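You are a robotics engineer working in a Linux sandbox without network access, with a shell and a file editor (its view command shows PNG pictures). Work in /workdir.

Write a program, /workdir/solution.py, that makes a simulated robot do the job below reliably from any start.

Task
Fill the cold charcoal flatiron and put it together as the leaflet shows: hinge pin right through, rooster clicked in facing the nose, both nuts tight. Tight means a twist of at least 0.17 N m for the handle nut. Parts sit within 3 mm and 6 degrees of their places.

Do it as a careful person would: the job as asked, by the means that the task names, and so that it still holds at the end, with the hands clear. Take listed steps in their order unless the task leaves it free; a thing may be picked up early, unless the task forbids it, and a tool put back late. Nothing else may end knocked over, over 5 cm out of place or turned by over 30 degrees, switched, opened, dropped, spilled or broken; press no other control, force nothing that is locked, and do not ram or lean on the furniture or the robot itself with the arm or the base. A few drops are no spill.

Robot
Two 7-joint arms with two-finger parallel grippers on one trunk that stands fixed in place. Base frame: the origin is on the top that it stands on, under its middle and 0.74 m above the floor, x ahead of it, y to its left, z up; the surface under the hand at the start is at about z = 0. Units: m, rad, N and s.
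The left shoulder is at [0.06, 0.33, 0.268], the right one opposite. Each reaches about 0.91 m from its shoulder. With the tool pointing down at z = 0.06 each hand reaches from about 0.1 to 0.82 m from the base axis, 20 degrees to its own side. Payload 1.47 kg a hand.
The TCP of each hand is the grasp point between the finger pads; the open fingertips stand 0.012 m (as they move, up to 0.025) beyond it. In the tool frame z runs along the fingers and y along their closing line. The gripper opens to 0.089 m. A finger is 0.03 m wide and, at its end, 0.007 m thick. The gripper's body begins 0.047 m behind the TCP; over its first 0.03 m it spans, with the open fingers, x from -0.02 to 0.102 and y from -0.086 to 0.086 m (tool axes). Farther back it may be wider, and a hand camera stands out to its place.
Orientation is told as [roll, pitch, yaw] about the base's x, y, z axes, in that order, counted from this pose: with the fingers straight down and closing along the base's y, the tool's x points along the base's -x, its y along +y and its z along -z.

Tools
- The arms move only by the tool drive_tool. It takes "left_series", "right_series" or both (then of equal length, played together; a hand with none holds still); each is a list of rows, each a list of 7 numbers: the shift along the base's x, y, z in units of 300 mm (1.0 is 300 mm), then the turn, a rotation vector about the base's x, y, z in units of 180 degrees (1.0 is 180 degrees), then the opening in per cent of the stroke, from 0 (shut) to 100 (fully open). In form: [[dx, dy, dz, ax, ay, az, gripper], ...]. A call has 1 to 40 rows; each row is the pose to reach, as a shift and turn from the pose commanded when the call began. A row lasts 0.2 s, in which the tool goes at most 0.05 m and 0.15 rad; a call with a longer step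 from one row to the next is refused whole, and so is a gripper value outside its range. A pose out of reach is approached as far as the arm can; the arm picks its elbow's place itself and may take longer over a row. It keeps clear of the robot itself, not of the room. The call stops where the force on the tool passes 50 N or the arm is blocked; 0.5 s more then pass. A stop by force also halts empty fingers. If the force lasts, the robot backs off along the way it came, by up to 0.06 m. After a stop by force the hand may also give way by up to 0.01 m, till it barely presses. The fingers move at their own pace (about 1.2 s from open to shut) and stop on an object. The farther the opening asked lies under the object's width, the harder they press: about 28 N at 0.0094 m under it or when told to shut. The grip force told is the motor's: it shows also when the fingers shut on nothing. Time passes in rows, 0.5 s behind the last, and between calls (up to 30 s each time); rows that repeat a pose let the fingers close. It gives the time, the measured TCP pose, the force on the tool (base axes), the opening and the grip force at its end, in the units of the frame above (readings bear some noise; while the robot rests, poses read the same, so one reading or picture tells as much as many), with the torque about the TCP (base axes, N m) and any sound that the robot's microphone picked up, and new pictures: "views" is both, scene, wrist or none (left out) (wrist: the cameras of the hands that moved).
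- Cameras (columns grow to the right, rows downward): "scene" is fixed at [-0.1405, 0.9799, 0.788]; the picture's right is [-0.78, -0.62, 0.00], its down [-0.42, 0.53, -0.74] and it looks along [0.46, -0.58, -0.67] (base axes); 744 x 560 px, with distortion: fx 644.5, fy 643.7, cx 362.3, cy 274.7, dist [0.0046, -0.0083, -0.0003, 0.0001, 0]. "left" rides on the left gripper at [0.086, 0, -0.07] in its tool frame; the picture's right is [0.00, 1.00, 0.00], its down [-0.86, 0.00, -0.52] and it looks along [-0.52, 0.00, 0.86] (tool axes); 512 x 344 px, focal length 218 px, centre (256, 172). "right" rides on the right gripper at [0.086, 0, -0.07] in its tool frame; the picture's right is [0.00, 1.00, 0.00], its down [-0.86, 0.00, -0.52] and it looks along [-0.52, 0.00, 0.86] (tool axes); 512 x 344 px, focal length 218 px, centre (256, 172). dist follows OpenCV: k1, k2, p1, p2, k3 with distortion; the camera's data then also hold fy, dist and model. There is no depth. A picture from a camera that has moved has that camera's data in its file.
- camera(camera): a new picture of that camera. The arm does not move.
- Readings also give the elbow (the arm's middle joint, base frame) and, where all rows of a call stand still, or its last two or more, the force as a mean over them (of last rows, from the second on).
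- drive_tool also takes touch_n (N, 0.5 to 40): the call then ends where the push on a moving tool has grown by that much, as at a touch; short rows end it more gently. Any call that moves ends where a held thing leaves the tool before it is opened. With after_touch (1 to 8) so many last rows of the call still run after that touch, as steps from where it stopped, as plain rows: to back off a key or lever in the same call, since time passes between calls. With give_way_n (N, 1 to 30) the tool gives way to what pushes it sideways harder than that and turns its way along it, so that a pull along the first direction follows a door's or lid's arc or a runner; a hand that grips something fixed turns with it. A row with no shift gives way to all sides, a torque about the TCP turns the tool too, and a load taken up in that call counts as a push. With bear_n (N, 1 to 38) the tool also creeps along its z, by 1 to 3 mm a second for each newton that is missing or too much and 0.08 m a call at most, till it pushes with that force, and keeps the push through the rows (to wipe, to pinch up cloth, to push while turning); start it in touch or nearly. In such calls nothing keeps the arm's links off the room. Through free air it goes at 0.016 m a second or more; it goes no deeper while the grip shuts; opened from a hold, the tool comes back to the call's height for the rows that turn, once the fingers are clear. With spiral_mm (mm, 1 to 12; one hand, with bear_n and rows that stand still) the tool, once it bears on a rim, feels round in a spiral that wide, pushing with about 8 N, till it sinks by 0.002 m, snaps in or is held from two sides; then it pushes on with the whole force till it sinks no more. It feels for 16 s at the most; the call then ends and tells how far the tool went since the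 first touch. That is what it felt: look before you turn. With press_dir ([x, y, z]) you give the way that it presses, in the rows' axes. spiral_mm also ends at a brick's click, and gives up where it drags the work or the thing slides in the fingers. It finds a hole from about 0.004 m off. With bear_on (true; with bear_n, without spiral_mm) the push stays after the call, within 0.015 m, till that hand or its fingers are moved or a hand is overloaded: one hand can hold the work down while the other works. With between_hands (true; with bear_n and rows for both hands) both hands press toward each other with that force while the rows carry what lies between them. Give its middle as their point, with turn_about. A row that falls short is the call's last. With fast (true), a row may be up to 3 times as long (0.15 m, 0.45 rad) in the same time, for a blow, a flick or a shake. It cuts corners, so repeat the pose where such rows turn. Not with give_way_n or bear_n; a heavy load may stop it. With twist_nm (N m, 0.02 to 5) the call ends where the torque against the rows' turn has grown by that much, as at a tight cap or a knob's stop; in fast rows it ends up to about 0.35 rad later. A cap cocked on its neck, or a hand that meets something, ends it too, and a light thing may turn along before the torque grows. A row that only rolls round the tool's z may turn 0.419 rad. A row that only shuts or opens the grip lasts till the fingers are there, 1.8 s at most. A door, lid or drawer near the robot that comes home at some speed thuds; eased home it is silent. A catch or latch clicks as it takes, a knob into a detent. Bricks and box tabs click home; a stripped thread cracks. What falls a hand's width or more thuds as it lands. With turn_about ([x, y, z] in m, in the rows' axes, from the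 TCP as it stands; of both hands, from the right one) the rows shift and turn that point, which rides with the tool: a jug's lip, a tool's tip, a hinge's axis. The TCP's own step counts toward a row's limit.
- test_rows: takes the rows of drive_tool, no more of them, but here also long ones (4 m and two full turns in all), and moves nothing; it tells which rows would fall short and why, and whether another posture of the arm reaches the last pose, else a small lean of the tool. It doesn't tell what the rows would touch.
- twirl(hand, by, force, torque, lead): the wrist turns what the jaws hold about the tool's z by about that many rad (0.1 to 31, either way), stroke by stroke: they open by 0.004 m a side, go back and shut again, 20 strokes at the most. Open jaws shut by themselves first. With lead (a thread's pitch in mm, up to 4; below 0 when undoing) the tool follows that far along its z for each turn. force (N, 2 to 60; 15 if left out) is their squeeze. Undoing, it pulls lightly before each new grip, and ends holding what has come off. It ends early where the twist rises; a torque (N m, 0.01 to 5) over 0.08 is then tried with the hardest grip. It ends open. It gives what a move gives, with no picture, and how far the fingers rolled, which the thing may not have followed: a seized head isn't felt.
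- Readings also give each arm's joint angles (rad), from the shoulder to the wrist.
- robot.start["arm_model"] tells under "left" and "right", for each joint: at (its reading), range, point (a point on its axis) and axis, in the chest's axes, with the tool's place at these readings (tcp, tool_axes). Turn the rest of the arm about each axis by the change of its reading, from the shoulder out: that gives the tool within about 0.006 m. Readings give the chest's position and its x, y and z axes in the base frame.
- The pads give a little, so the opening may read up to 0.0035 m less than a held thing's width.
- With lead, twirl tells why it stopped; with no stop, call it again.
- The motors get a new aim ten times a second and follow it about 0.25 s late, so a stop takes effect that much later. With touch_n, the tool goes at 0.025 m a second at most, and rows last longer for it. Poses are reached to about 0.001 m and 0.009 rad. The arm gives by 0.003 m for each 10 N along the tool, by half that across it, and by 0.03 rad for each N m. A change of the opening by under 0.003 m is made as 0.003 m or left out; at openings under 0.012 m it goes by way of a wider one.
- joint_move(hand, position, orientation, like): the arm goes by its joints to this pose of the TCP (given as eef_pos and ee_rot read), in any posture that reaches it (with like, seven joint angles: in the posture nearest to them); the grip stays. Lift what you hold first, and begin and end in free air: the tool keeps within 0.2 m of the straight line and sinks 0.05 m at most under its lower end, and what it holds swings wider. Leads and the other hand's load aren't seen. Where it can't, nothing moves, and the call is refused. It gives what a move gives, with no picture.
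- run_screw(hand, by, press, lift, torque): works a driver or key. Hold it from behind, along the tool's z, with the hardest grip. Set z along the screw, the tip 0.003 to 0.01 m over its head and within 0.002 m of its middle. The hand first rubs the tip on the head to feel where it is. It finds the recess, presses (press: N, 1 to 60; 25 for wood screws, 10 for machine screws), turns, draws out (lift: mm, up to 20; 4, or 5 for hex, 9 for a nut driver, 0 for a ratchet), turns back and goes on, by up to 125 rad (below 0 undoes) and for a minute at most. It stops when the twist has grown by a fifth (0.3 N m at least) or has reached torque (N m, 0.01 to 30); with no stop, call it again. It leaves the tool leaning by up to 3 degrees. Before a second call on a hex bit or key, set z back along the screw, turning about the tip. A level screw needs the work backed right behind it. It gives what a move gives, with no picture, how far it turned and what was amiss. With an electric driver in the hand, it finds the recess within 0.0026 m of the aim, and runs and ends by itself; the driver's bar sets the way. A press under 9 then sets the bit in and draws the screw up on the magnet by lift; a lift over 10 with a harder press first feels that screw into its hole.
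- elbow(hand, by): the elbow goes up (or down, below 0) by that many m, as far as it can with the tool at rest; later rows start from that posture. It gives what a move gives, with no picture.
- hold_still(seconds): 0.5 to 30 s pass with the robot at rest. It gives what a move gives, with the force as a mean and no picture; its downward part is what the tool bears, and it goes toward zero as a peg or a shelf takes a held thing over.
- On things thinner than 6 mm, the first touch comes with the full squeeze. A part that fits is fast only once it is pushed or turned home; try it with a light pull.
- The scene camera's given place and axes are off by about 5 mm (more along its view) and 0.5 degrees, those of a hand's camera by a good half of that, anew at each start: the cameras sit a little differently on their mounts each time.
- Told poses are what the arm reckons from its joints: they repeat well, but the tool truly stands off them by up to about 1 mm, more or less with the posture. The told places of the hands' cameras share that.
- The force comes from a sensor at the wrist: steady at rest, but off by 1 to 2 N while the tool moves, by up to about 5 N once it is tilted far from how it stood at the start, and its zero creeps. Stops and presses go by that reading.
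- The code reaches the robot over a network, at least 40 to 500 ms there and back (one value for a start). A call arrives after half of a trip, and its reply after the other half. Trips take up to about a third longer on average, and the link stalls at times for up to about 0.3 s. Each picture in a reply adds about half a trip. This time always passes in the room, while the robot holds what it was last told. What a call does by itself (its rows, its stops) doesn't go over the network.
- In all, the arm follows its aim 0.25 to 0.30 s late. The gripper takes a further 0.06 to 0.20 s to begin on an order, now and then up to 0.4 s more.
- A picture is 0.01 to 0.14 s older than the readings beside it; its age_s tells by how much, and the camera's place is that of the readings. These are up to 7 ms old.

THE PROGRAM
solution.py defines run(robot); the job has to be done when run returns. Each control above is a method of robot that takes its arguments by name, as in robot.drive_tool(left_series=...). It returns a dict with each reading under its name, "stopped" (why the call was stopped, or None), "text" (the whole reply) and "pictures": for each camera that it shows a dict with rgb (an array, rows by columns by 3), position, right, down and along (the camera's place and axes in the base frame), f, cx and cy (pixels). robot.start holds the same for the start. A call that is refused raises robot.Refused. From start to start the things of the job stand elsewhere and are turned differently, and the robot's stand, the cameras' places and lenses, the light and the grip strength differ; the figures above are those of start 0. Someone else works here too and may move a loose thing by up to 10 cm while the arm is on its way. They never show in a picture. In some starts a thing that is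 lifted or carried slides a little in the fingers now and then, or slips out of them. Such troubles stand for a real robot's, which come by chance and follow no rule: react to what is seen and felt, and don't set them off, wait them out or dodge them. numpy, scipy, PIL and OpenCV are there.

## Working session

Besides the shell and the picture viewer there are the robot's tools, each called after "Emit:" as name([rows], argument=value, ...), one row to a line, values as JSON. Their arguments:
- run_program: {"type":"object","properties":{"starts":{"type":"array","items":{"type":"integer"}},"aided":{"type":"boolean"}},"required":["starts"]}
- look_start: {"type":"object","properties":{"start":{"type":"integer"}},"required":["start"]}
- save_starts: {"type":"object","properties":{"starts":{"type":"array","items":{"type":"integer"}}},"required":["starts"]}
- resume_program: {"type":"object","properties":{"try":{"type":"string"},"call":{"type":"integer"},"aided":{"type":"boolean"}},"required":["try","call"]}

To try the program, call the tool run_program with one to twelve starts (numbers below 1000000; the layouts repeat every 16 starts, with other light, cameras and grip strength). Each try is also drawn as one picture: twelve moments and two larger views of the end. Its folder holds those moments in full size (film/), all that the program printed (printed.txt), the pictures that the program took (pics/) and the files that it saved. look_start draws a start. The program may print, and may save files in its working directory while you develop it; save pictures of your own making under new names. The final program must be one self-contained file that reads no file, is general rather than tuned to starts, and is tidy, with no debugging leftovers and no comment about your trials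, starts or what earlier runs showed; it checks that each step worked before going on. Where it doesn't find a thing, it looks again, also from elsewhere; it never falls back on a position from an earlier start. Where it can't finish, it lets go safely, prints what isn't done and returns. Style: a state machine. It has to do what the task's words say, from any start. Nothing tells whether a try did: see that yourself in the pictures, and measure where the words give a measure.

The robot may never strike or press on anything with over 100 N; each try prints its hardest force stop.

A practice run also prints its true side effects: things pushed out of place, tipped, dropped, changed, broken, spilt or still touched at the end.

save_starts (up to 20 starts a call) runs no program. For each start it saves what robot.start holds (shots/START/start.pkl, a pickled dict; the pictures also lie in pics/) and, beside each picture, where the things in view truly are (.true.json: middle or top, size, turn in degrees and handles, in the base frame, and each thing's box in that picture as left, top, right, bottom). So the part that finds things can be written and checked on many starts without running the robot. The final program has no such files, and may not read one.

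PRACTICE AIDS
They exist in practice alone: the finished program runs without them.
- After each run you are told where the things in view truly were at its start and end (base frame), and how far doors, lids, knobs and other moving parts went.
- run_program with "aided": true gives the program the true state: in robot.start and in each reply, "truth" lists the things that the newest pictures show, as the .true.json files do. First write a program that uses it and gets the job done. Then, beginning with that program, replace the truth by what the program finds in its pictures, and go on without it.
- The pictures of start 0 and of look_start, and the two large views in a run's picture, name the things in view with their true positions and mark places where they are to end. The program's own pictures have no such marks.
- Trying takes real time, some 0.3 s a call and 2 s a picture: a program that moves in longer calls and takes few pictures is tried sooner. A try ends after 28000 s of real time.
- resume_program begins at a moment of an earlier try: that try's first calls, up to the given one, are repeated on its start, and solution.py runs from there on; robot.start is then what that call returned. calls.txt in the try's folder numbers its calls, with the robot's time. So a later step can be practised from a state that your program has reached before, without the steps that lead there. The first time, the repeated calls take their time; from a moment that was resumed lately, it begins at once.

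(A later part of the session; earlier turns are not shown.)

```bash
cd /workdir && cat src/65_plan.py src/70_job.py
```

```text
# --------------------------------------------------------------------------
# Choosing the hand and the grasp
# --------------------------------------------------------------------------

@dataclass(eq=False)
class Stance:
    """A hand at a grasp of a part that lies at a pose."""
    cost: float
    arm: Arm = None
    grasp: Grasp = None
    pose: np.ndarray = None
    opening: float = 0


@dataclass(eq=False)
class Plan:
    """Take a part and put it in by a step, or, without a step, lay it out."""
    start: Stance
    end: Stance
    step: Step = None

    @property
    def cost(self):
        return self.start.cost + self.end.cost


def cheapest(options):
    return min(options, key=lambda option: option.cost)


class Planner:
    """Plans for one loose thing, keeping off the tool poses that have failed with it."""

    def __init__(self, world, ways, thing, failed=()):
        self.world, self.ways, self.thing, self.failed = world, ways, thing, failed
        self.ratings = {}

    def rate(self, arm, tool, width):
        """The cost of a tool pose round a part of this width, and the best opening there."""
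        def room(T, slack):
            return self.ways.room(arm, T, width + slack, self.thing)

        lean = np.arccos(np.clip(-tool[2, 2], -1, 1))
        strain = self.ways.posture(arm, tool)[1] if lean < 66 * DEG and room(tool, 3 * MM) > 0.5 * MM else np.inf
        if strain == np.inf:
            return np.inf, 0
        margin, slack = max((min(room(shift(z=4 * MM) @ tool, slack), slack / 2, 6 * MM), slack)
                            for slack in np.array([3, 6, 10, 15, 22]) * MM if room(tool, slack) > 0.5 * MM)
        margin = min(margin, *(room(tool @ shift(z=-back), slack) for back in (0.025, 0.05)))
        if margin < 0.5 * MM or self.ways.posture(arm, tool @ shift(z=-0.05))[0] is None:
            return np.inf, 0
        stretch = max(0, norm((tool[:3, 3] - arm.kinematics.shoulder)[:2]) - 0.4)
        repeats = sum(apart(tool, T) < 12 * MM for T in self.failed)
        return strain + lean + 6 * (1 - margin / (6 * MM)) ** 2 + 3 * stretch + 1.5 * repeats, width + slack

    def stance(self, arm, grasp, T):
        tool = T @ grasp.tool
        key = (arm, grasp.width, *np.round(tool, 4).ravel())
        if key not in self.ratings:
            self.ratings[key] = self.rate(arm, tool, grasp.width)
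        cost, opening = self.ratings[key]
        return Stance(cost, arm, grasp, T, opening)

    def start(self, arm, grasp, T):
        return cheapest(self.stance(arm, grasp, T @ same) for same in self.thing.part.symmetries)

    def direct(self, T, step):
        """The cheapest plan from the pose T into the iron; a lying rooster is first stood up."""
        part = self.thing.part
        lying = part is ROOSTER and T[2, 2] < 0.8
        plans = [Plan(Stance(np.inf), Stance(np.inf))]
        for arm, grasp in product(self.ways.arms, part.spare_holds if lying else part.holds):
            start = self.start(arm, grasp, T)
            if start.cost < cheapest(plans).cost and not (part is NUT and T[2, 2] < np.cos(8 * DEG)):
                plans += [Plan(start, self.stance(arm, grasp, self.world.seat(s, np.multiply(s.way, -s.short))), s)
                          for s in variants(STAND_UP if lying else step)]
        return cheapest(plans)

    def free_spots(self, T):
        """Poses in which the part, with the same side up as at T, lies free on the board."""
        shape, board = self.thing.part.shape, self.world.board
        level = pose(matrix=levelled(Thing(self.thing.part, T))) @ pose(-shape.middle)
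        level = shift(z=BOARD_TOP - lowest(shape, level)) @ level
        others, spots = self.world.others(self.thing, board), []
        for along, across, yaw in product(range(-320, 321, 40), range(-80, 81, 40), range(0, 360, 45)):
            local = place(along, across, 0, yaw) @ level
            outline = apply(local, shape.skin)[:, :2]
            if (abs(outline) < BOARD.shape.high[:2] - 10 * MM).all():
                fittings = cKDTree(np.array([SOCKET, CRADLE]) * MM).query(outline)[0].min() - 0.03
                free = min(fittings, separation(shape, board.pose @ local, others, 0.06))
                if free > 8 * MM:
                    spots.append((0.05 * apart(board.pose @ local, T, 0) - free, board.pose @ local))
        return [spot for _, spot in sorted(spots, key=lambda spot: spot[0])]

    def lay_out(self, start, step):
        """A plan that lays the part where the next grasp is easy, if there is such a place."""
        plans = [(np.inf, None)]
        ends = [self.stance(start.arm, start.grasp, spot) for spot in self.free_spots(start.pose)[:160]]
        for end in sorted((end for end in ends if end.cost < 2 * AWKWARD), key=lambda end: end.cost)[:45:3]:
            onward = self.direct(end.pose, step).start.cost
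            plans.append((end.cost + min(onward, 10), Plan(start, end)))
            if onward < 0.6:
                break
        return min(plans, key=lambda plan: plan[0])[1]

    def plan(self, step):
        part, T = self.thing.part, self.thing.pose
        direct = self.direct(T, step)
        if direct.start.cost > 0.8 * AWKWARD:
            starts = [self.start(arm, grasp, T) for arm, grasp in product(self.ways.arms, part.spare_holds)]
            for start in sorted(starts, key=lambda start: start.cost)[:4]:
                plan = start.cost + 1 < direct.start.cost and self.lay_out(start, step)
                if plan:
                    return plan
        if direct.cost == np.inf:
            raise Trouble(f"the {part.name} cannot be grasped where it lies")
        return direct


# --------------------------------------------------------------------------
# The job as a state machine
# --------------------------------------------------------------------------

TRIES = 7       # for each step
CREEP = 0.007   # m a second, where a part may meet its seat
FEELING = np.r_[[(0, 0)], circle(1, corners=6), circle(2, corners=12), circle(3, corners=16)]


def standoff(part, grasp):
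    """How far the tool has to draw back for its fingertips to be clear of the part."""
    depth = fingertip(grasp.width) - apply(inverse(grasp.tool), part.shape.corners)[:, 2].min()
    return float(np.clip(depth + 15 * MM, 0.035, 0.085))


class Job:
    """Each state does one thing and returns the next state; any Trouble leads to recover.

    survey -> find -> pick -> insert [-> click | tighten] -> release -> check -> find ... -> finish
                           -> lay_down -> release -> find
    """

    def __init__(self, robot):
        self.robot, self.world = robot, World()
        self.ways = Ways(robot, self.world)
        self.lookout = Lookout(self.world, self.ways)
        self.steps = list(STEPS)
        self.thing = self.plan = None
        self.tries, self.failed = 0, []

    def run(self):
        state = self.survey
        while state:
            try:
                state = state()
            except (Trouble, self.robot.Refused) as trouble:
                print(f"{state.__name__}: {trouble}")
                self.tries += 1
                state = self.recover if self.steps and self.tries < TRIES else self.finish

    def survey(self):
        self.lookout.survey()
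        return self.find

    def find(self):
        if self.world.shifted:
            self.lookout.find_again()
        self.thing = self.lookout.locate(self.steps[0].part)
        self.plan = Planner(self.world, self.ways, self.thing, self.failed).plan(self.steps[0])
        self.thing.pose = self.plan.start.pose
        return self.pick

    def pick(self):
        thing, start = self.thing, self.plan.start
        arm, grasp = start.arm, start.grasp
        tool = thing.pose @ grasp.tool
        self.failed.append(tool)
        arm.grip(start.opening)
        self.ways.travel(arm, tool @ shift(z=-standoff(thing.part, grasp)), tool)
        if not self.lookout.in_place(thing, [arm.look()]):
            raise Trouble(f"the {thing.part.name} is not where it was")
        tool = thing.pose @ grasp.tool
        if not arm.steer(tool, 0.018, touch_n=3.5):
            if apart(arm.tool, tool) > 3 * MM:
                raise Trouble(f"the fingers met something on their way to the {thing.part.name}")
            arm.slide(1.5 * MM * EZ, 0.02)
        arm.grip(0)
        if abs(arm.width - grasp.width) > 2.8 * MM:
            arm.grip(start.opening)
            raise Trouble(f"the fingers did not close on the {thing.part.name}")
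        off_centre = (inverse(arm.tool) @ tool)[:3, 3] * (1, 0, 1)
        arm.load, arm.hold = thing, pose(off_centre) @ inverse(grasp.tool)
        arm.slide(0.03 * EZ, 0.04)
        self.lookout.see_load(arm, arm.look())
        return self.insert if self.plan.step else self.lay_down

    def lay_down(self):
        arm, spot = self.plan.end.arm, self.plan.end.pose
        tool = spot @ inverse(arm.hold)
        self.ways.travel(arm, shift(z=0.03) @ tool, tool)
        arm.line(shift(z=-6 * MM) @ tool, 0.01, touch_n=3)
        return self.release

    def insert(self):
        arm, step = self.plan.end.arm, self.plan.step
        self.ways.travel(arm, shift(z=0.02) @ self.world.seat(step, step.gates[0]) @ inverse(arm.hold),
                         self.world.seat(step) @ inverse(arm.hold))
        ends = [-np.dot(gate, step.way) for gate in step.gates[1:]] + [step.short]
        for gate, end in zip(step.gates, ends):
            self.line_up(arm, step, gate)
            self.feel_in(arm, step, gate, end * MM)
        return self.release if step.guide is BOARD else {ROOSTER: self.click, NUT: self.tighten}.get(step.part, self.release)

    def line_up(self, arm, step, gate):
        """Hold the load at a gate, going by pictures that show both it and its guide."""
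        for _ in range(4):
            view = arm.look()
            self.lookout.see_load(arm, view)
            self.lookout.see_guide(self.world.guide(step), [view])
            tool = self.world.seat(step, gate) @ inverse(arm.hold)
            if apart(arm.tool, tool) < 1.2 * MM:
                return
            arm.steer(tool, 0.015, touch_n=4)

    def feel_in(self, arm, step, gate, end):
        """Move the load on from a gate; where it catches, draw back and try a little aside."""
        seat, lined_up = self.world.seat(step), self.world.seat(step, gate)
        axes = self.world.guide(step).pose[:3, :3]
        way = axes @ step.way
        sideways = np.array([np.cross(way, axes[:, 0]), axes[:, 0]])

        def left(T):
            return (seat[:3, 3] - T[:3, 3]) @ way

        for aside in FEELING * step.play * MM:
            on = way * (left(lined_up) - left(arm.load.pose))
            arm.steer(pose(on + aside @ sideways) @ lined_up @ inverse(arm.hold), 0.01)
            arm.slide(way * (left(arm.load.pose) - end + 1.5 * MM), CREEP, touch_n=step.force)
            if left(arm.load.pose) < end + 2.5 * MM:
                return
            arm.slide(-2.5 * MM * way, 0.02)
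        raise Trouble(f"the {step.part.name} does not go in")

    def click(self):
        """Press the rooster home, and try it with a light pull."""
        arm = self.plan.end.arm
        top = arm.aim
        for _ in range(12):
            arm.slide(-2 * MM * EZ, 0.005)
            if "snap" in arm.reply["text"] or arm.force[2] > 40:
                break
        arm.slide(EZ * min(arm.force[2] * 0.3 * MM, (top - arm.aim)[2, 3]), 0.02)
        if arm.slide(5 * MM * EZ, 0.004, touch_n=max(0, arm.force[2]) + 2.5):
            raise Trouble("the rooster has not clicked in")
        arm.slide(-MM * EZ, 0.01)
        return self.release

    def tighten(self):
        """Run the nut down its stud till it is tight on the handle."""
        arm = self.plan.end.arm
        arm.load, top = None, arm.tool[2, 3]
        if not any(arm.twirl(20, NUT_TORQUE) for _ in range(5)):
            raise Trouble("the nut does not get tight")
        return self.release

    def release(self):
        end = self.plan.end
        end.arm.load = None
        end.arm.grip(end.opening)
        end.arm.line(end.arm.aim @ shift(z=-standoff(self.thing.part, end.grasp)), 0.05)
        end.arm.haven = None
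        if self.plan.step:
            self.thing.pose = self.world.seat(self.plan.step)
        return self.check if self.plan.step and self.plan.step.guide is not BOARD else self.find

    def check(self):
        if not self.lookout.see_fitted(self.thing, self.steps[0]):
            raise Trouble(f"the {self.steps[0].name} is not seen in its place")
        self.world.iron.append(self.thing)
        self.steps, self.tries, self.failed = self.steps[1:], 0, []
        return self.find if self.steps else self.finish

    def recover(self):
        """Back out into free air, lay down what is held, and begin the step anew."""
        for arm in self.ways.arms:
            if arm.haven is not None:
                arm.line(pose(arm.haven[:3, 3], arm.aim), 0.03)
                arm.haven = None
            if arm.load:
                held = Stance(0, arm, Grasp(inverse(arm.hold), arm.width), arm.load.pose)
                self.plan = Planner(self.world, self.ways, arm.load).lay_out(held, self.steps[0])
                if not self.plan:
                    raise Trouble(f"there is no place to lay the {arm.load.part.name} down")
                return self.lay_down
        return self.survey if self.world.unseen else self.find

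    def finish(self):
        """Set down what is still held, take the hands away and tell what is not done."""
        for arm in self.ways.arms:
            try:
                if arm.load:
                    arm.slide(-EZ * arm.tool[2, 3], 0.015, touch_n=3)
                    arm.load = None
                    arm.grip(arm.width + 6 * MM)
                    arm.line(arm.aim @ shift(z=-0.06), 0.05)
                self.ways.park(arm)
            except (Trouble, self.robot.Refused) as trouble:
                print(f"the {arm.hand} arm is not parked: {trouble}")
        print("not done: " + ", ".join(step.name for step in self.steps) if self.steps else "the iron is put together")


def run(robot):
    Job(robot).run()
```

```bash
cd /workdir && cat src/60_lookout.py src/40_kin.py src/35_find.py
```

```text
# --------------------------------------------------------------------------
# Looking about
# --------------------------------------------------------------------------

CLOSE = 0.16    # the camera's height over a thing that it looks at closely
YAWS = np.arange(12) * np.pi / 6


class Lookout:
    """Looks with the hand cameras and keeps the world up to date."""

    def __init__(self, world, ways):
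        self.world, self.ways = world, ways

    def views_of(self, target, height, count=2, yaws=YAWS, thing=None):
        """Pictures of a place from different sides."""
        views = []
        for arm in self.ways.handiest(target):
            while len(views) < count and self.ways.hover(arm, target, height, yaws, thing):
                if arm.opening < FULL_OPENING - 3 * MM:
                    arm.grip(FULL_OPENING)
                views.append(arm.look())
                yaws = heading(arm.tool @ DOWN) + YAWS[2:-1]
            if views:
                break
        return views

    def close_views(self, thing):
        views = self.views_of(thing.middle, CLOSE, thing=thing)
        if not views:
            raise Trouble(f"no camera gets near the {thing.part.name}")
        return views

    def sweep(self, height, yaws):
        """Pictures of the whole board and the bench round it."""
        views = []
        for along, across in product((-0.36, -0.12, 0.12, 0.36), (-0.15, 0.12)):
            target = apply(self.world.board.pose, (along, across, 0))
            views += self.views_of(target, height, 1, yaws) or self.views_of(target, height, 1)
        return views

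    def sightings(self, part, views, rests, round_about=None):
        """What may be the part, near a place or on the whole bench, the likeliest first."""
        board = self.world.board
        corners = apply(board.pose, [(x, y, 0) for x in (-0.52, 0.5) for y in (-0.3, 0.36)])[:, :2]
        if round_about is not None:
            corners = round_about[:2] + np.array([[-0.14], [0.14]])
        found = search(part, views, self.world.things, board, corners.min(0), corners.max(0), rests)
        return [thing for score, thing in found if score > 0.6 * SURE]

    def find_workplace(self):
        """Find the board, the iron's body on it and the leaflet behind it, from high up."""
        world = self.world
        views = [arm.look() for arm in self.ways.arms]
        for x in (0.36, 0.46, 0.26):
            for y in (0.45, 0.15, -0.15):
                views += self.views_of(np.array([x, y, 0]), 0.39, 1)
            for score, board in search(BOARD, views, world.things, None, (0.1, -0.5), (0.7, 0.6), [UPRIGHT])[:1]:
                board.pose = flat(board.pose, 0) @ turn(EZ, np.pi * (board.pose[0, 1] < 0))
                middle = board.pose[:2, 3]
                bodies = search(BODY, views, world.things, board, middle - 0.25, middle + 0.25, [UPRIGHT])
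                if bodies and min(score, bodies[0][0]) > 0.85 * SURE:
                    body = Thing(BODY, flat(bodies[0][1].pose, BOARD_TOP))
                    leaflet = Thing(LEAFLET, board.pose @ shift(y=0.275))
                    leaflet = fit(leaflet, views, world.things, leeway((35, 15, 0.1), (0.1, 0.1, 4)), leaflet.pose)
                    world.board, world.iron, world.unseen = board, [body], 0.12
                    world.things += [board, body, leaflet]
                    return views
        raise Trouble("the board with the iron is not to be seen")

    def survey(self):
        """Find the workplace, calibrate both cameras on it and note where the parts lie."""
        world = self.world
        views = [] if world.board else self.find_workplace()
        views += self.sweep(0.33, YAWS[::6])
        body = world.iron[0]
        for arm in self.ways.handiest(body.middle)[::-1]:
            for i, yaw in enumerate(YAWS[::2]):
                if self.ways.hover(arm, body.middle + 0.04 * EX, (0.22, 0.175)[i % 2], (yaw, yaw + 0.3)):
                    views.append(arm.look())
            calibrate(arm, [view for view in views if view.arm is arm], [world.board, body])
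        world.things.append(Thing(PIN, world.board.pose @ place(*CRADLE, 26, 90)))
        for part in (LID, GRATE, HANDLE, SHIELD, NUT, ROOSTER, BRIQUETTE):
            world.things += self.sightings(part, views, part.rests[:1])[:sum(s.part is part for s in STEPS)]
        world.unseen = 0

    def in_place(self, thing, views):
        """Whether the thing is where it is thought to be, as far as the pictures can tell."""
        others = self.world.others(thing)
        if max(view.share(thing, others) for view in views) < 0.25:
            return True
        near = fit(thing, views, others, leeway((1.2, 1.2, 0.2), (0.2, 0.2, 1)))
        far = fit(thing, views, others, leeway((10, 10, 0.2), (0.2, 0.2, 2)))
        score = evidence(near, views, others)
        if score < 0.7 * SURE or apart(far.pose, near.pose) > 4 * MM and evidence(far, views, others) > score:
            return False
        thing.pose = near.pose
        return True

    def inspect(self, thing):
        """Look closely at where a thing is thought to lie, and forget it if it is not there."""
        views = self.close_views(thing)
        score, seen = fit_lying(thing, views, self.world.others(thing), self.world.board)
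        thing.pose = seen.pose
        if score > 0.85 * SURE and self.in_place(thing, views):
            return True
        self.world.things.remove(thing)
        return False

    def candidates(self, part):
        """Where a loose part was last seen, then near there, then anywhere on the bench."""
        for thing in self.world.loose(part):
            yield thing
            yield from self.sightings(part, self.views_of(thing.middle * (1, 1, 0), 0.27), part.rests, thing.middle)[:2]
        for height, yaws in ((0.3, YAWS[3::6]), (0.24, YAWS[::6])):
            yield from self.sightings(part, self.sweep(height, yaws), part.rests)[:3]

    def locate(self, part):
        for thing in self.candidates(part):
            self.world.things = self.world.others(thing) + [thing]
            if self.inspect(thing):
                return thing
        raise Trouble(f"no loose {part.name} is to be seen")

    def see_load(self, arm, view):
        """Measure how the load sits in the fingers; it may have slid or swung between the pads."""
        load, others = arm.load, self.world.others(arm.load)
        spin = 3 if load.part is LID else 0.4
        pads = arm.tool @ shift(z=0.015)
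        firm = fit(load, [view], others, leeway((1.2, 0.5, 0.1), (0.4, 0.8, spin)), pads)
        slid = fit(load, [view], others, leeway((4, 0.5, 4), (0.6, 6, spin)), pads)
        scores = [evidence(firm, [view], others), evidence(slid, [view], others) - 0.06]
        if max(scores) < 0.6 * SURE:
            raise Trouble(f"the {load.part.name} does not sit in the fingers as it should")
        load.pose = (firm, slid)[np.argmax(scores)].pose
        arm.hold = inverse(arm.tool) @ load.pose

    def see_guide(self, guide, views):
        """Measure where the iron or the board stands."""
        others = self.world.others(guide)
        seen = fit(guide, views, others, leeway((2, 2, 0.01), (0.01, 0.01, 0.7)))
        if evidence(seen, views, others) < 0.7 * SURE:
            self.world.shifted = True
            raise Trouble(f"the {guide.part.name} is not where it was")
        self.world.move(guide, seen.pose)

    def find_again(self):
        """Find the board and the iron anew after one of them has been shifted."""
        world, body = self.world, self.world.iron[0]
        views, others = self.sweep(0.33, YAWS[::6]), world.others(*world.iron, world.board)
        world.board.pose = fit(world.board, views, others, leeway((20, 20, 0.01), (0.01, 0.01, 2))).pose
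        middle = body.middle[:2]
        for _, seen in search(BODY, views, others, world.board, middle - 0.14, middle + 0.14, [UPRIGHT])[:1]:
            world.move(body, flat(seen.pose, body.pose[2, 3]))
        self.see_guide(body, self.close_views(body))
        world.shifted = False

    def see_fitted(self, thing, step):
        """Look at a part that has been put in; tells whether it sits in its place."""
        views, others = self.close_views(thing), self.world.others(thing)
        self.see_guide(self.world.guide(step), views)
        seated = Thing(thing.part, self.world.seat(step))
        near = fit(seated, views, others, leeway((1, 1, 0.2), (0.2, 0.2, 1.5)))
        far = fit(seated, views, others, leeway(5, 8))
        scores = [evidence(near, views, others), evidence(far, views, others) - 0.04]
        thing.pose = (near, far)[np.argmax(scores)].pose
        turned = min(norm(gap(thing.pose @ same, seated.pose)[3:]) for same in thing.part.symmetries)
        return max(scores) > 0.7 * SURE and norm(thing.middle - seated.middle) < 3 * MM and turned < 6 * DEG


# --------------------------------------------------------------------------
# Arm kinematics
# --------------------------------------------------------------------------

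def turns(axis, angles):
    """One rotation matrix about the axis for each angle."""
    K = np.cross(np.eye(3), axis)
    angles = np.asarray(angles)[:, None, None]
    return np.eye(3) + np.sin(angles) * K + (1 - np.cos(angles)) * (K @ K)


def times(matrices, vectors):
    return (matrices @ np.asarray(vectors)[..., None])[..., 0]


def angle_about(axis, start, end):
    return np.arctan2(np.cross(start, end) @ axis,
                      (start * end).sum(-1) - (start @ axis) * (end @ axis))


def two_angles(outer, inner, start, end, branch):
    """Turns about two crossed axes that bring start to end; NaN where there are none."""
    known = (end @ outer)[..., None] * outer + (start @ inner)[..., None] * inner
    rest = (end * end).sum(-1) - (known * known).sum(-1)
    side = branch * np.sqrt(np.where(rest >= 0, rest, np.nan))
    between = known + side[:, None] * np.cross(outer, inner)
    return angle_about(outer, between, end), angle_about(inner, start, between)


class Kinematics:
    """Forward and closed-form inverse kinematics from the robot's own arm model."""

    def __init__(self, reading, hand):
        model = reading["arm_model"][hand]
        chest = pose(reading["chest position"], np.array(reading["chest axes"]).T)
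        self.rest = np.array(model["at"])
        self.low, self.high = np.array(model["range"]).T
        self.pivots = apply(chest, model["point"])
        self.axes = unit(model["axis"] @ chest[:3, :3].T)
        self.tool = chest @ pose(model["tcp"], np.array(model["tool_axes"]).T)
        self.shoulder = self.pivots[0]

    def links(self, postures):
        """For each posture the motions of the seven links, then the tool's pose."""
        postures = np.atleast_2d(postures)
        frames = [np.tile(np.eye(4), (len(postures), 1, 1))]
        for axis, pivot, angles in zip(self.axes, self.pivots, (postures - self.rest).T):
            step = frames[0].copy()
            step[:, :3, :3] = turns(axis, angles)
            step[:, :3, 3] = pivot - step[:, :3, :3] @ pivot
            frames.append(frames[-1] @ step)
        return np.stack(frames[1:] + [frames[-1] @ self.tool], axis=1)

    def postures(self, tool):
        """The postures with elbow and wrist unflipped that reach a pose, sampled along the last joint."""
        a, wrist = self.axes, self.pivots[4]
        last, wrist_branch, shoulder_branch = (g.ravel() for g in np.meshgrid(
            np.linspace(self.low[6], self.high[6], 141) - self.rest[6], (1, -1), (1, -1)))
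        whole = tool @ inverse(self.tool)
        R6 = whole[:3, :3] @ turns(a[6], -last)
        reach = apply(whole, self.pivots[6]) + times(R6, wrist - self.pivots[6]) - self.shoulder
        upper, fore = self.shoulder - self.pivots[3], wrist - self.pivots[3]
        cosine = (upper @ upper + fore @ fore - (reach ** 2).sum(1)) / (2 * norm(upper) * norm(fore))
        folded = angle_about(a[3], fore, upper)
        q4 = folded - np.sign(folded) * np.arccos(np.where(abs(cosine) < 1, cosine, np.nan))
        seen = times(turns(a[3], -q4), upper) - fore
        q5, q6 = two_angles(a[4], a[5], times(R6.transpose(0, 2, 1), -reach), seen, wrist_branch)
        R3 = R6 @ (turns(a[3], q4) @ turns(a[4], q5) @ turns(a[5], q6)).transpose(0, 2, 1)
        q1, q2 = two_angles(a[0], a[1], a[2], times(R3, a[2]), shoulder_branch)
        remainder = (turns(a[0], q1) @ turns(a[1], q2)).transpose(0, 2, 1) @ R3
        q3 = angle_about(a[2], a[1], times(remainder, a[1]))
        middle = (self.low + self.high) / 2
        q = middle + wrap(np.c_[q1, q2, q3, q4, q5, q6, last] + self.rest - middle)
        return q[((q > self.low + 0.02) & (q < self.high - 0.02)).all(1) & (abs(q[:, [2, 4]]) < 1.7).all(1)]

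    def balls(self, postures):
        """Points along the elbow, forearm and wrist, for each posture."""
        links = self.links(postures)
        elbow, wrist, flange = (times(links[:, i, :3, :3], self.pivots[i]) + links[:, i, :3, 3] for i in (3, 4, 6))
        forearm, tool_axis = times(links[:, 3, :3, :3], self.axes[4]), links[:, 7, :3, 2]
        bend = wrist + forearm * ((elbow - wrist) * forearm).sum(1, keepdims=True)
        return np.stack([elbow, *np.linspace(bend, wrist, 5), flange - 0.097 * tool_axis,
                         flange - 0.03 * tool_axis], axis=1)

    def strain(self, postures):
        """How awkward each posture is: elbow out, wrist twisted, joints near their ends."""
        margin = np.minimum(postures - self.low, self.high - postures)
        return (1.5 * postures[:, 2] ** 2 + 0.4 * postures[:, 4] ** 2
                + 4 * (np.maximum(0, 1 - margin / 0.25) ** 2).sum(1))


# --------------------------------------------------------------------------
# Finding parts that lie about
# --------------------------------------------------------------------------

def ground(points, board, fittings=True):
    """The height of the bench, the board or the board's fittings under each point."""
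    heights = np.zeros(points.shape[:-1])
    if board:
        local = apply(inverse(board.pose), points)[..., :2]
        for solid in board.part.shape.solids[:None if fittings else 1]:
            low, high = solid.min(0), solid.max(0)
            heights[((local > low[:2]) & (local < high[:2])).all(-1)] = high[2]
    return heights


TILTS = np.array([np.eye(3)] + [rotation(np.array([np.cos(way), np.sin(way), 0]) * angle * DEG)
                                for angle in (1, 2, 3, 4, 6, 8, 10, 13, 16, 20, 24, 29, 35, 41, 47)
                                for way in np.arange(8) * np.pi / 4])


def settled(shape, T, board):
    """The pose T tilted and lowered till the shape rests as low as it can at that place."""
    centre = apply(T, shape.centre)
    points = (shape.skin - shape.centre) @ T[:3, :3].T
    axes = board.pose[:3, :3] if board else np.eye(3)
    tilts = axes @ TILTS @ axes.T if np.ptp(ground(centre + points, board)) else TILTS[:1]
    tilted = points @ tilts.transpose(0, 2, 1)
    heights = (ground(centre + tilted, board) - tilted[..., 2]).max(1)
    best = np.argmin(heights + 0.3 * MM * np.linspace(0, 1, len(tilts)))
    return pose((*centre[:2], heights[best]), tilts[best] @ T[:3, :3]) @ pose(-shape.centre)


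def levelled(thing):
    """The thing's pose turned the least way into one in which it lies on level ground."""
    up = thing.pose[2, :3]
    ups = np.array([(rest @ same)[2, :3] for rest in thing.part.rests for same in thing.part.symmetries])
    nearest = ups[np.argmax(ups @ up)]
    centre = pose(thing.part.shape.centre)
    correction = turn(unit(np.cross(nearest, up)), np.arccos(min(1, nearest @ up)))
    return thing.pose @ centre @ correction @ inverse(centre)


def fit_lying(thing, views, others, board, error=4):
    """Fit a thing that lies on the bench or the board, or across the board's edge."""
    shape = thing.part.shape
    yaw = min(12, 1.3 * error * MM / shape.radius / DEG)
    level, guesses = levelled(thing), []
    for dx, dy in [(0, 0)] + [d * np.array(way) for d in (3, 7) for way in ((1, 0), (-1, 0), (0, 1), (0, -1))]:
        guess = shift(-dx * MM, -dy * MM) @ settled(shape, shift(dx * MM, dy * MM) @ level, board)
        if all(apart(guess, T, 0.02) > 3 * MM for T in guesses):
            guesses.append(guess)
    if all(apart(thing.pose, T, 0.02) > 3 * MM for T in guesses):
        guesses.append(thing.pose)
    results = []
    for guess in guesses:
        even = guess is not thing.pose and norm(gap(guess, level)[3:]) < 0.5 * DEG
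        rise, tilt = (0.3, 0.5) if even else (1.5, 4)
        result = fit(Thing(thing.part, guess), views, others, leeway((error, error, rise), (tilt, tilt, yaw)))
        floating = (apply(result.pose, shape.skin)[:, 2] - ground(apply(result.pose, shape.skin), board)).min()
        results.append((evidence(result, views, others) + 0.025 * even - min(0.04, 10 * abs(floating)), result))
    return max(results, key=lambda result: result[0])


DIRECTIONS = 8


def plan_maps(views, others, points, tint):
    """Over a grid of points: edges by direction, then the likeness to a tint, as the views agree."""
    maps = np.zeros((DIRECTIONS + 1, *points.shape[:2]), np.float32)
    total = np.full(points.shape[:2], 0.3, np.float32)
    for view in views:
        uv, rays = view.project(points), (view.eye[:3, 3] - points).astype(np.float32)
        weight = cv2.erode(sample(view.clear, uv), None) * rays[..., 2] ** 4 / (rays ** 2).sum(-1) ** 3
        if weight.max() > 0.2:
            coarse = cv2.resize(points, None, fx=0.15, fy=0.15)
            seen = view.sees(coarse.reshape(-1, 3), others).reshape(coarse.shape[:2])
            weight *= cv2.resize(np.float32(seen), weight.shape[::-1])
            plan = sample(view.contrast, uv)
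            dx, dy = cv2.Sobel(plan, -1, 0, 1, scale=1 / 8), cv2.Sobel(plan, -1, 1, 0, scale=1 / 8)
            cosine, sine = (dx * dx - dy * dy).sum(-1), 2 * (dx * dy).sum(-1)
            power = np.hypot(cosine, sine) + 1e-6
            sure = weight * power / (power + 12 + cv2.blur(power, (5, 5)))
            for i, angle in enumerate(np.float32(np.arange(DIRECTIONS) * 2 * np.pi / DIRECTIONS)):
                maps[i] += sure * np.maximum(0, (cosine * np.cos(angle) + sine * np.sin(angle)) / power) ** 2
            maps[-1] += weight * view.likeness(tint, uv)
            total += weight
    maps = np.uint8(255 * maps / total)
    return [cv2.dilate(edges, np.ones((2, 2), np.uint8)) for edges in maps[:-1]] + [maps[-1]]


def proposals(part, rest, views, others, board, low, high):
    """Poses within a box of the bench at which the part may lie, the likeliest first."""
    shape = part.shape
    lying = shift(z=-lowest(shape, rest)) @ rest
    cell = np.clip(shape.radius / 28, 1.6 * MM, 6 * MM)
    eye = apply(inverse(lying), 10 * EZ)
    edge = shape.facing(eye)
    edge = edge[~shape.hides(eye, shape.points[edge])]
    tangents = shape.tangents[edge] @ lying[:3, :3].T
    shares = np.cumsum(shape.weights[edge] * np.hypot(*tangents.T[:2]))
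    some = np.searchsorted(shares, (np.arange(70) + 0.5) / 70 * shares[-1])
    marks = apply(lying, np.r_[shape.points[edge[some]], shape.inner[:20]])
    normals = np.arctan2(tangents[some, 0], -tangents[some, 1])
    marks[70:, 2] = np.median(marks[:70, 2])
    layer = np.round((marks[:, 2] - marks[-1, 2]) / (4 * cell))

    margin = int(np.hypot(*marks.T[:2]).max() / cell) + 2
    size = np.ceil((np.subtract(high, low)) / cell).astype(int)
    cells = np.moveaxis(np.mgrid[-margin:size[0] + margin, -margin:size[1] + margin], 0, -1)
    grid = np.dstack([low + cells * cell, np.zeros(cells.shape[:2])])
    grid[..., 2] = cv2.blur(ground(grid, board, fittings=False), (margin, margin))
    maps = {k: plan_maps(views, others, grid + EZ * marks[layer == k, 2].mean(), part.tint) for k in set(layer)}

    alike = sum(abs((rest @ same)[2, :3] - rest[2, :3]).max() < 1e-6 for same in part.symmetries)
    yaws = np.linspace(0, 2 * np.pi / alike, int(3.5 * margin / alike) + 1, endpoint=False)
    best, best_yaw = np.zeros(size, np.float32), np.zeros(size)
    for yaw in yaws:
        corners = np.round(apply(turn(EZ, yaw), marks)[:, :2] / cell).astype(int) + margin
        channels = [*(np.round((normals + yaw) / np.pi * DIRECTIONS).astype(int) % DIRECTIONS), *[DIRECTIONS] * 20]
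        sums = np.zeros((2, *size), np.uint16)
        for (x, y), k, channel in zip(corners, layer, channels):
            sums[channel // DIRECTIONS] += maps[k][channel][x:x + size[0], y:y + size[1]]
        score = sums[0] * np.minimum(sums[1], np.float32(0.65 * 20 * 255))
        best_yaw[score > best] = yaw
        best = np.maximum(best, score)
    while best.any():
        x, y = np.unravel_index(best.argmax(), size)
        yield pose(grid[x + margin, y + margin]) @ turn(EZ, best_yaw[x, y]) @ lying
        cv2.circle(best, (int(y), int(x)), int(0.6 * margin), 0, -1)


def best_views(thing, views, others, count=3):
    """The nearest views that show most of a thing."""
    merits = [view.share(thing, others) ** 2 / norm(view.eye[:3, 3] - thing.middle) ** 2 for view in views]
    return [views[i] for i in np.argsort(merits)[::-1][:count]]


def overlapping(thing, others):
    return any((other.part.shape.distance(apply(inverse(other.pose), thing.inner)) < 2 * MM).mean() > 0.3
               for other in others if other.part is not BOARD)


def search(part, views, others, board, low, high, rests):
    """Sightings (evidence, thing) of a part within a box of the bench, the best first."""
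    found = []
    for rest in rests:
        guesses = (Thing(part, T) for T in islice(proposals(part, rest, views, others, board, low, high), 60))
        fresh = (guess for guess in guesses
                 if not overlapping(guess, others + [thing for score, thing in found if score > SURE]))
        for guess in islice(fresh, 9):
            near = best_views(guess, views, others)
            score, thing = fit_lying(guess, near, others, board)
            found.append((score * min(1, 1.1 * max(view.share(thing, others) for view in near)), thing))
    distinct = []
    for score, thing in sorted(found, key=lambda sighting: -sighting[0]):
        if not overlapping(thing, others + [known for _, known in distinct]):
            distinct.append((score, thing))
    return distinct
```

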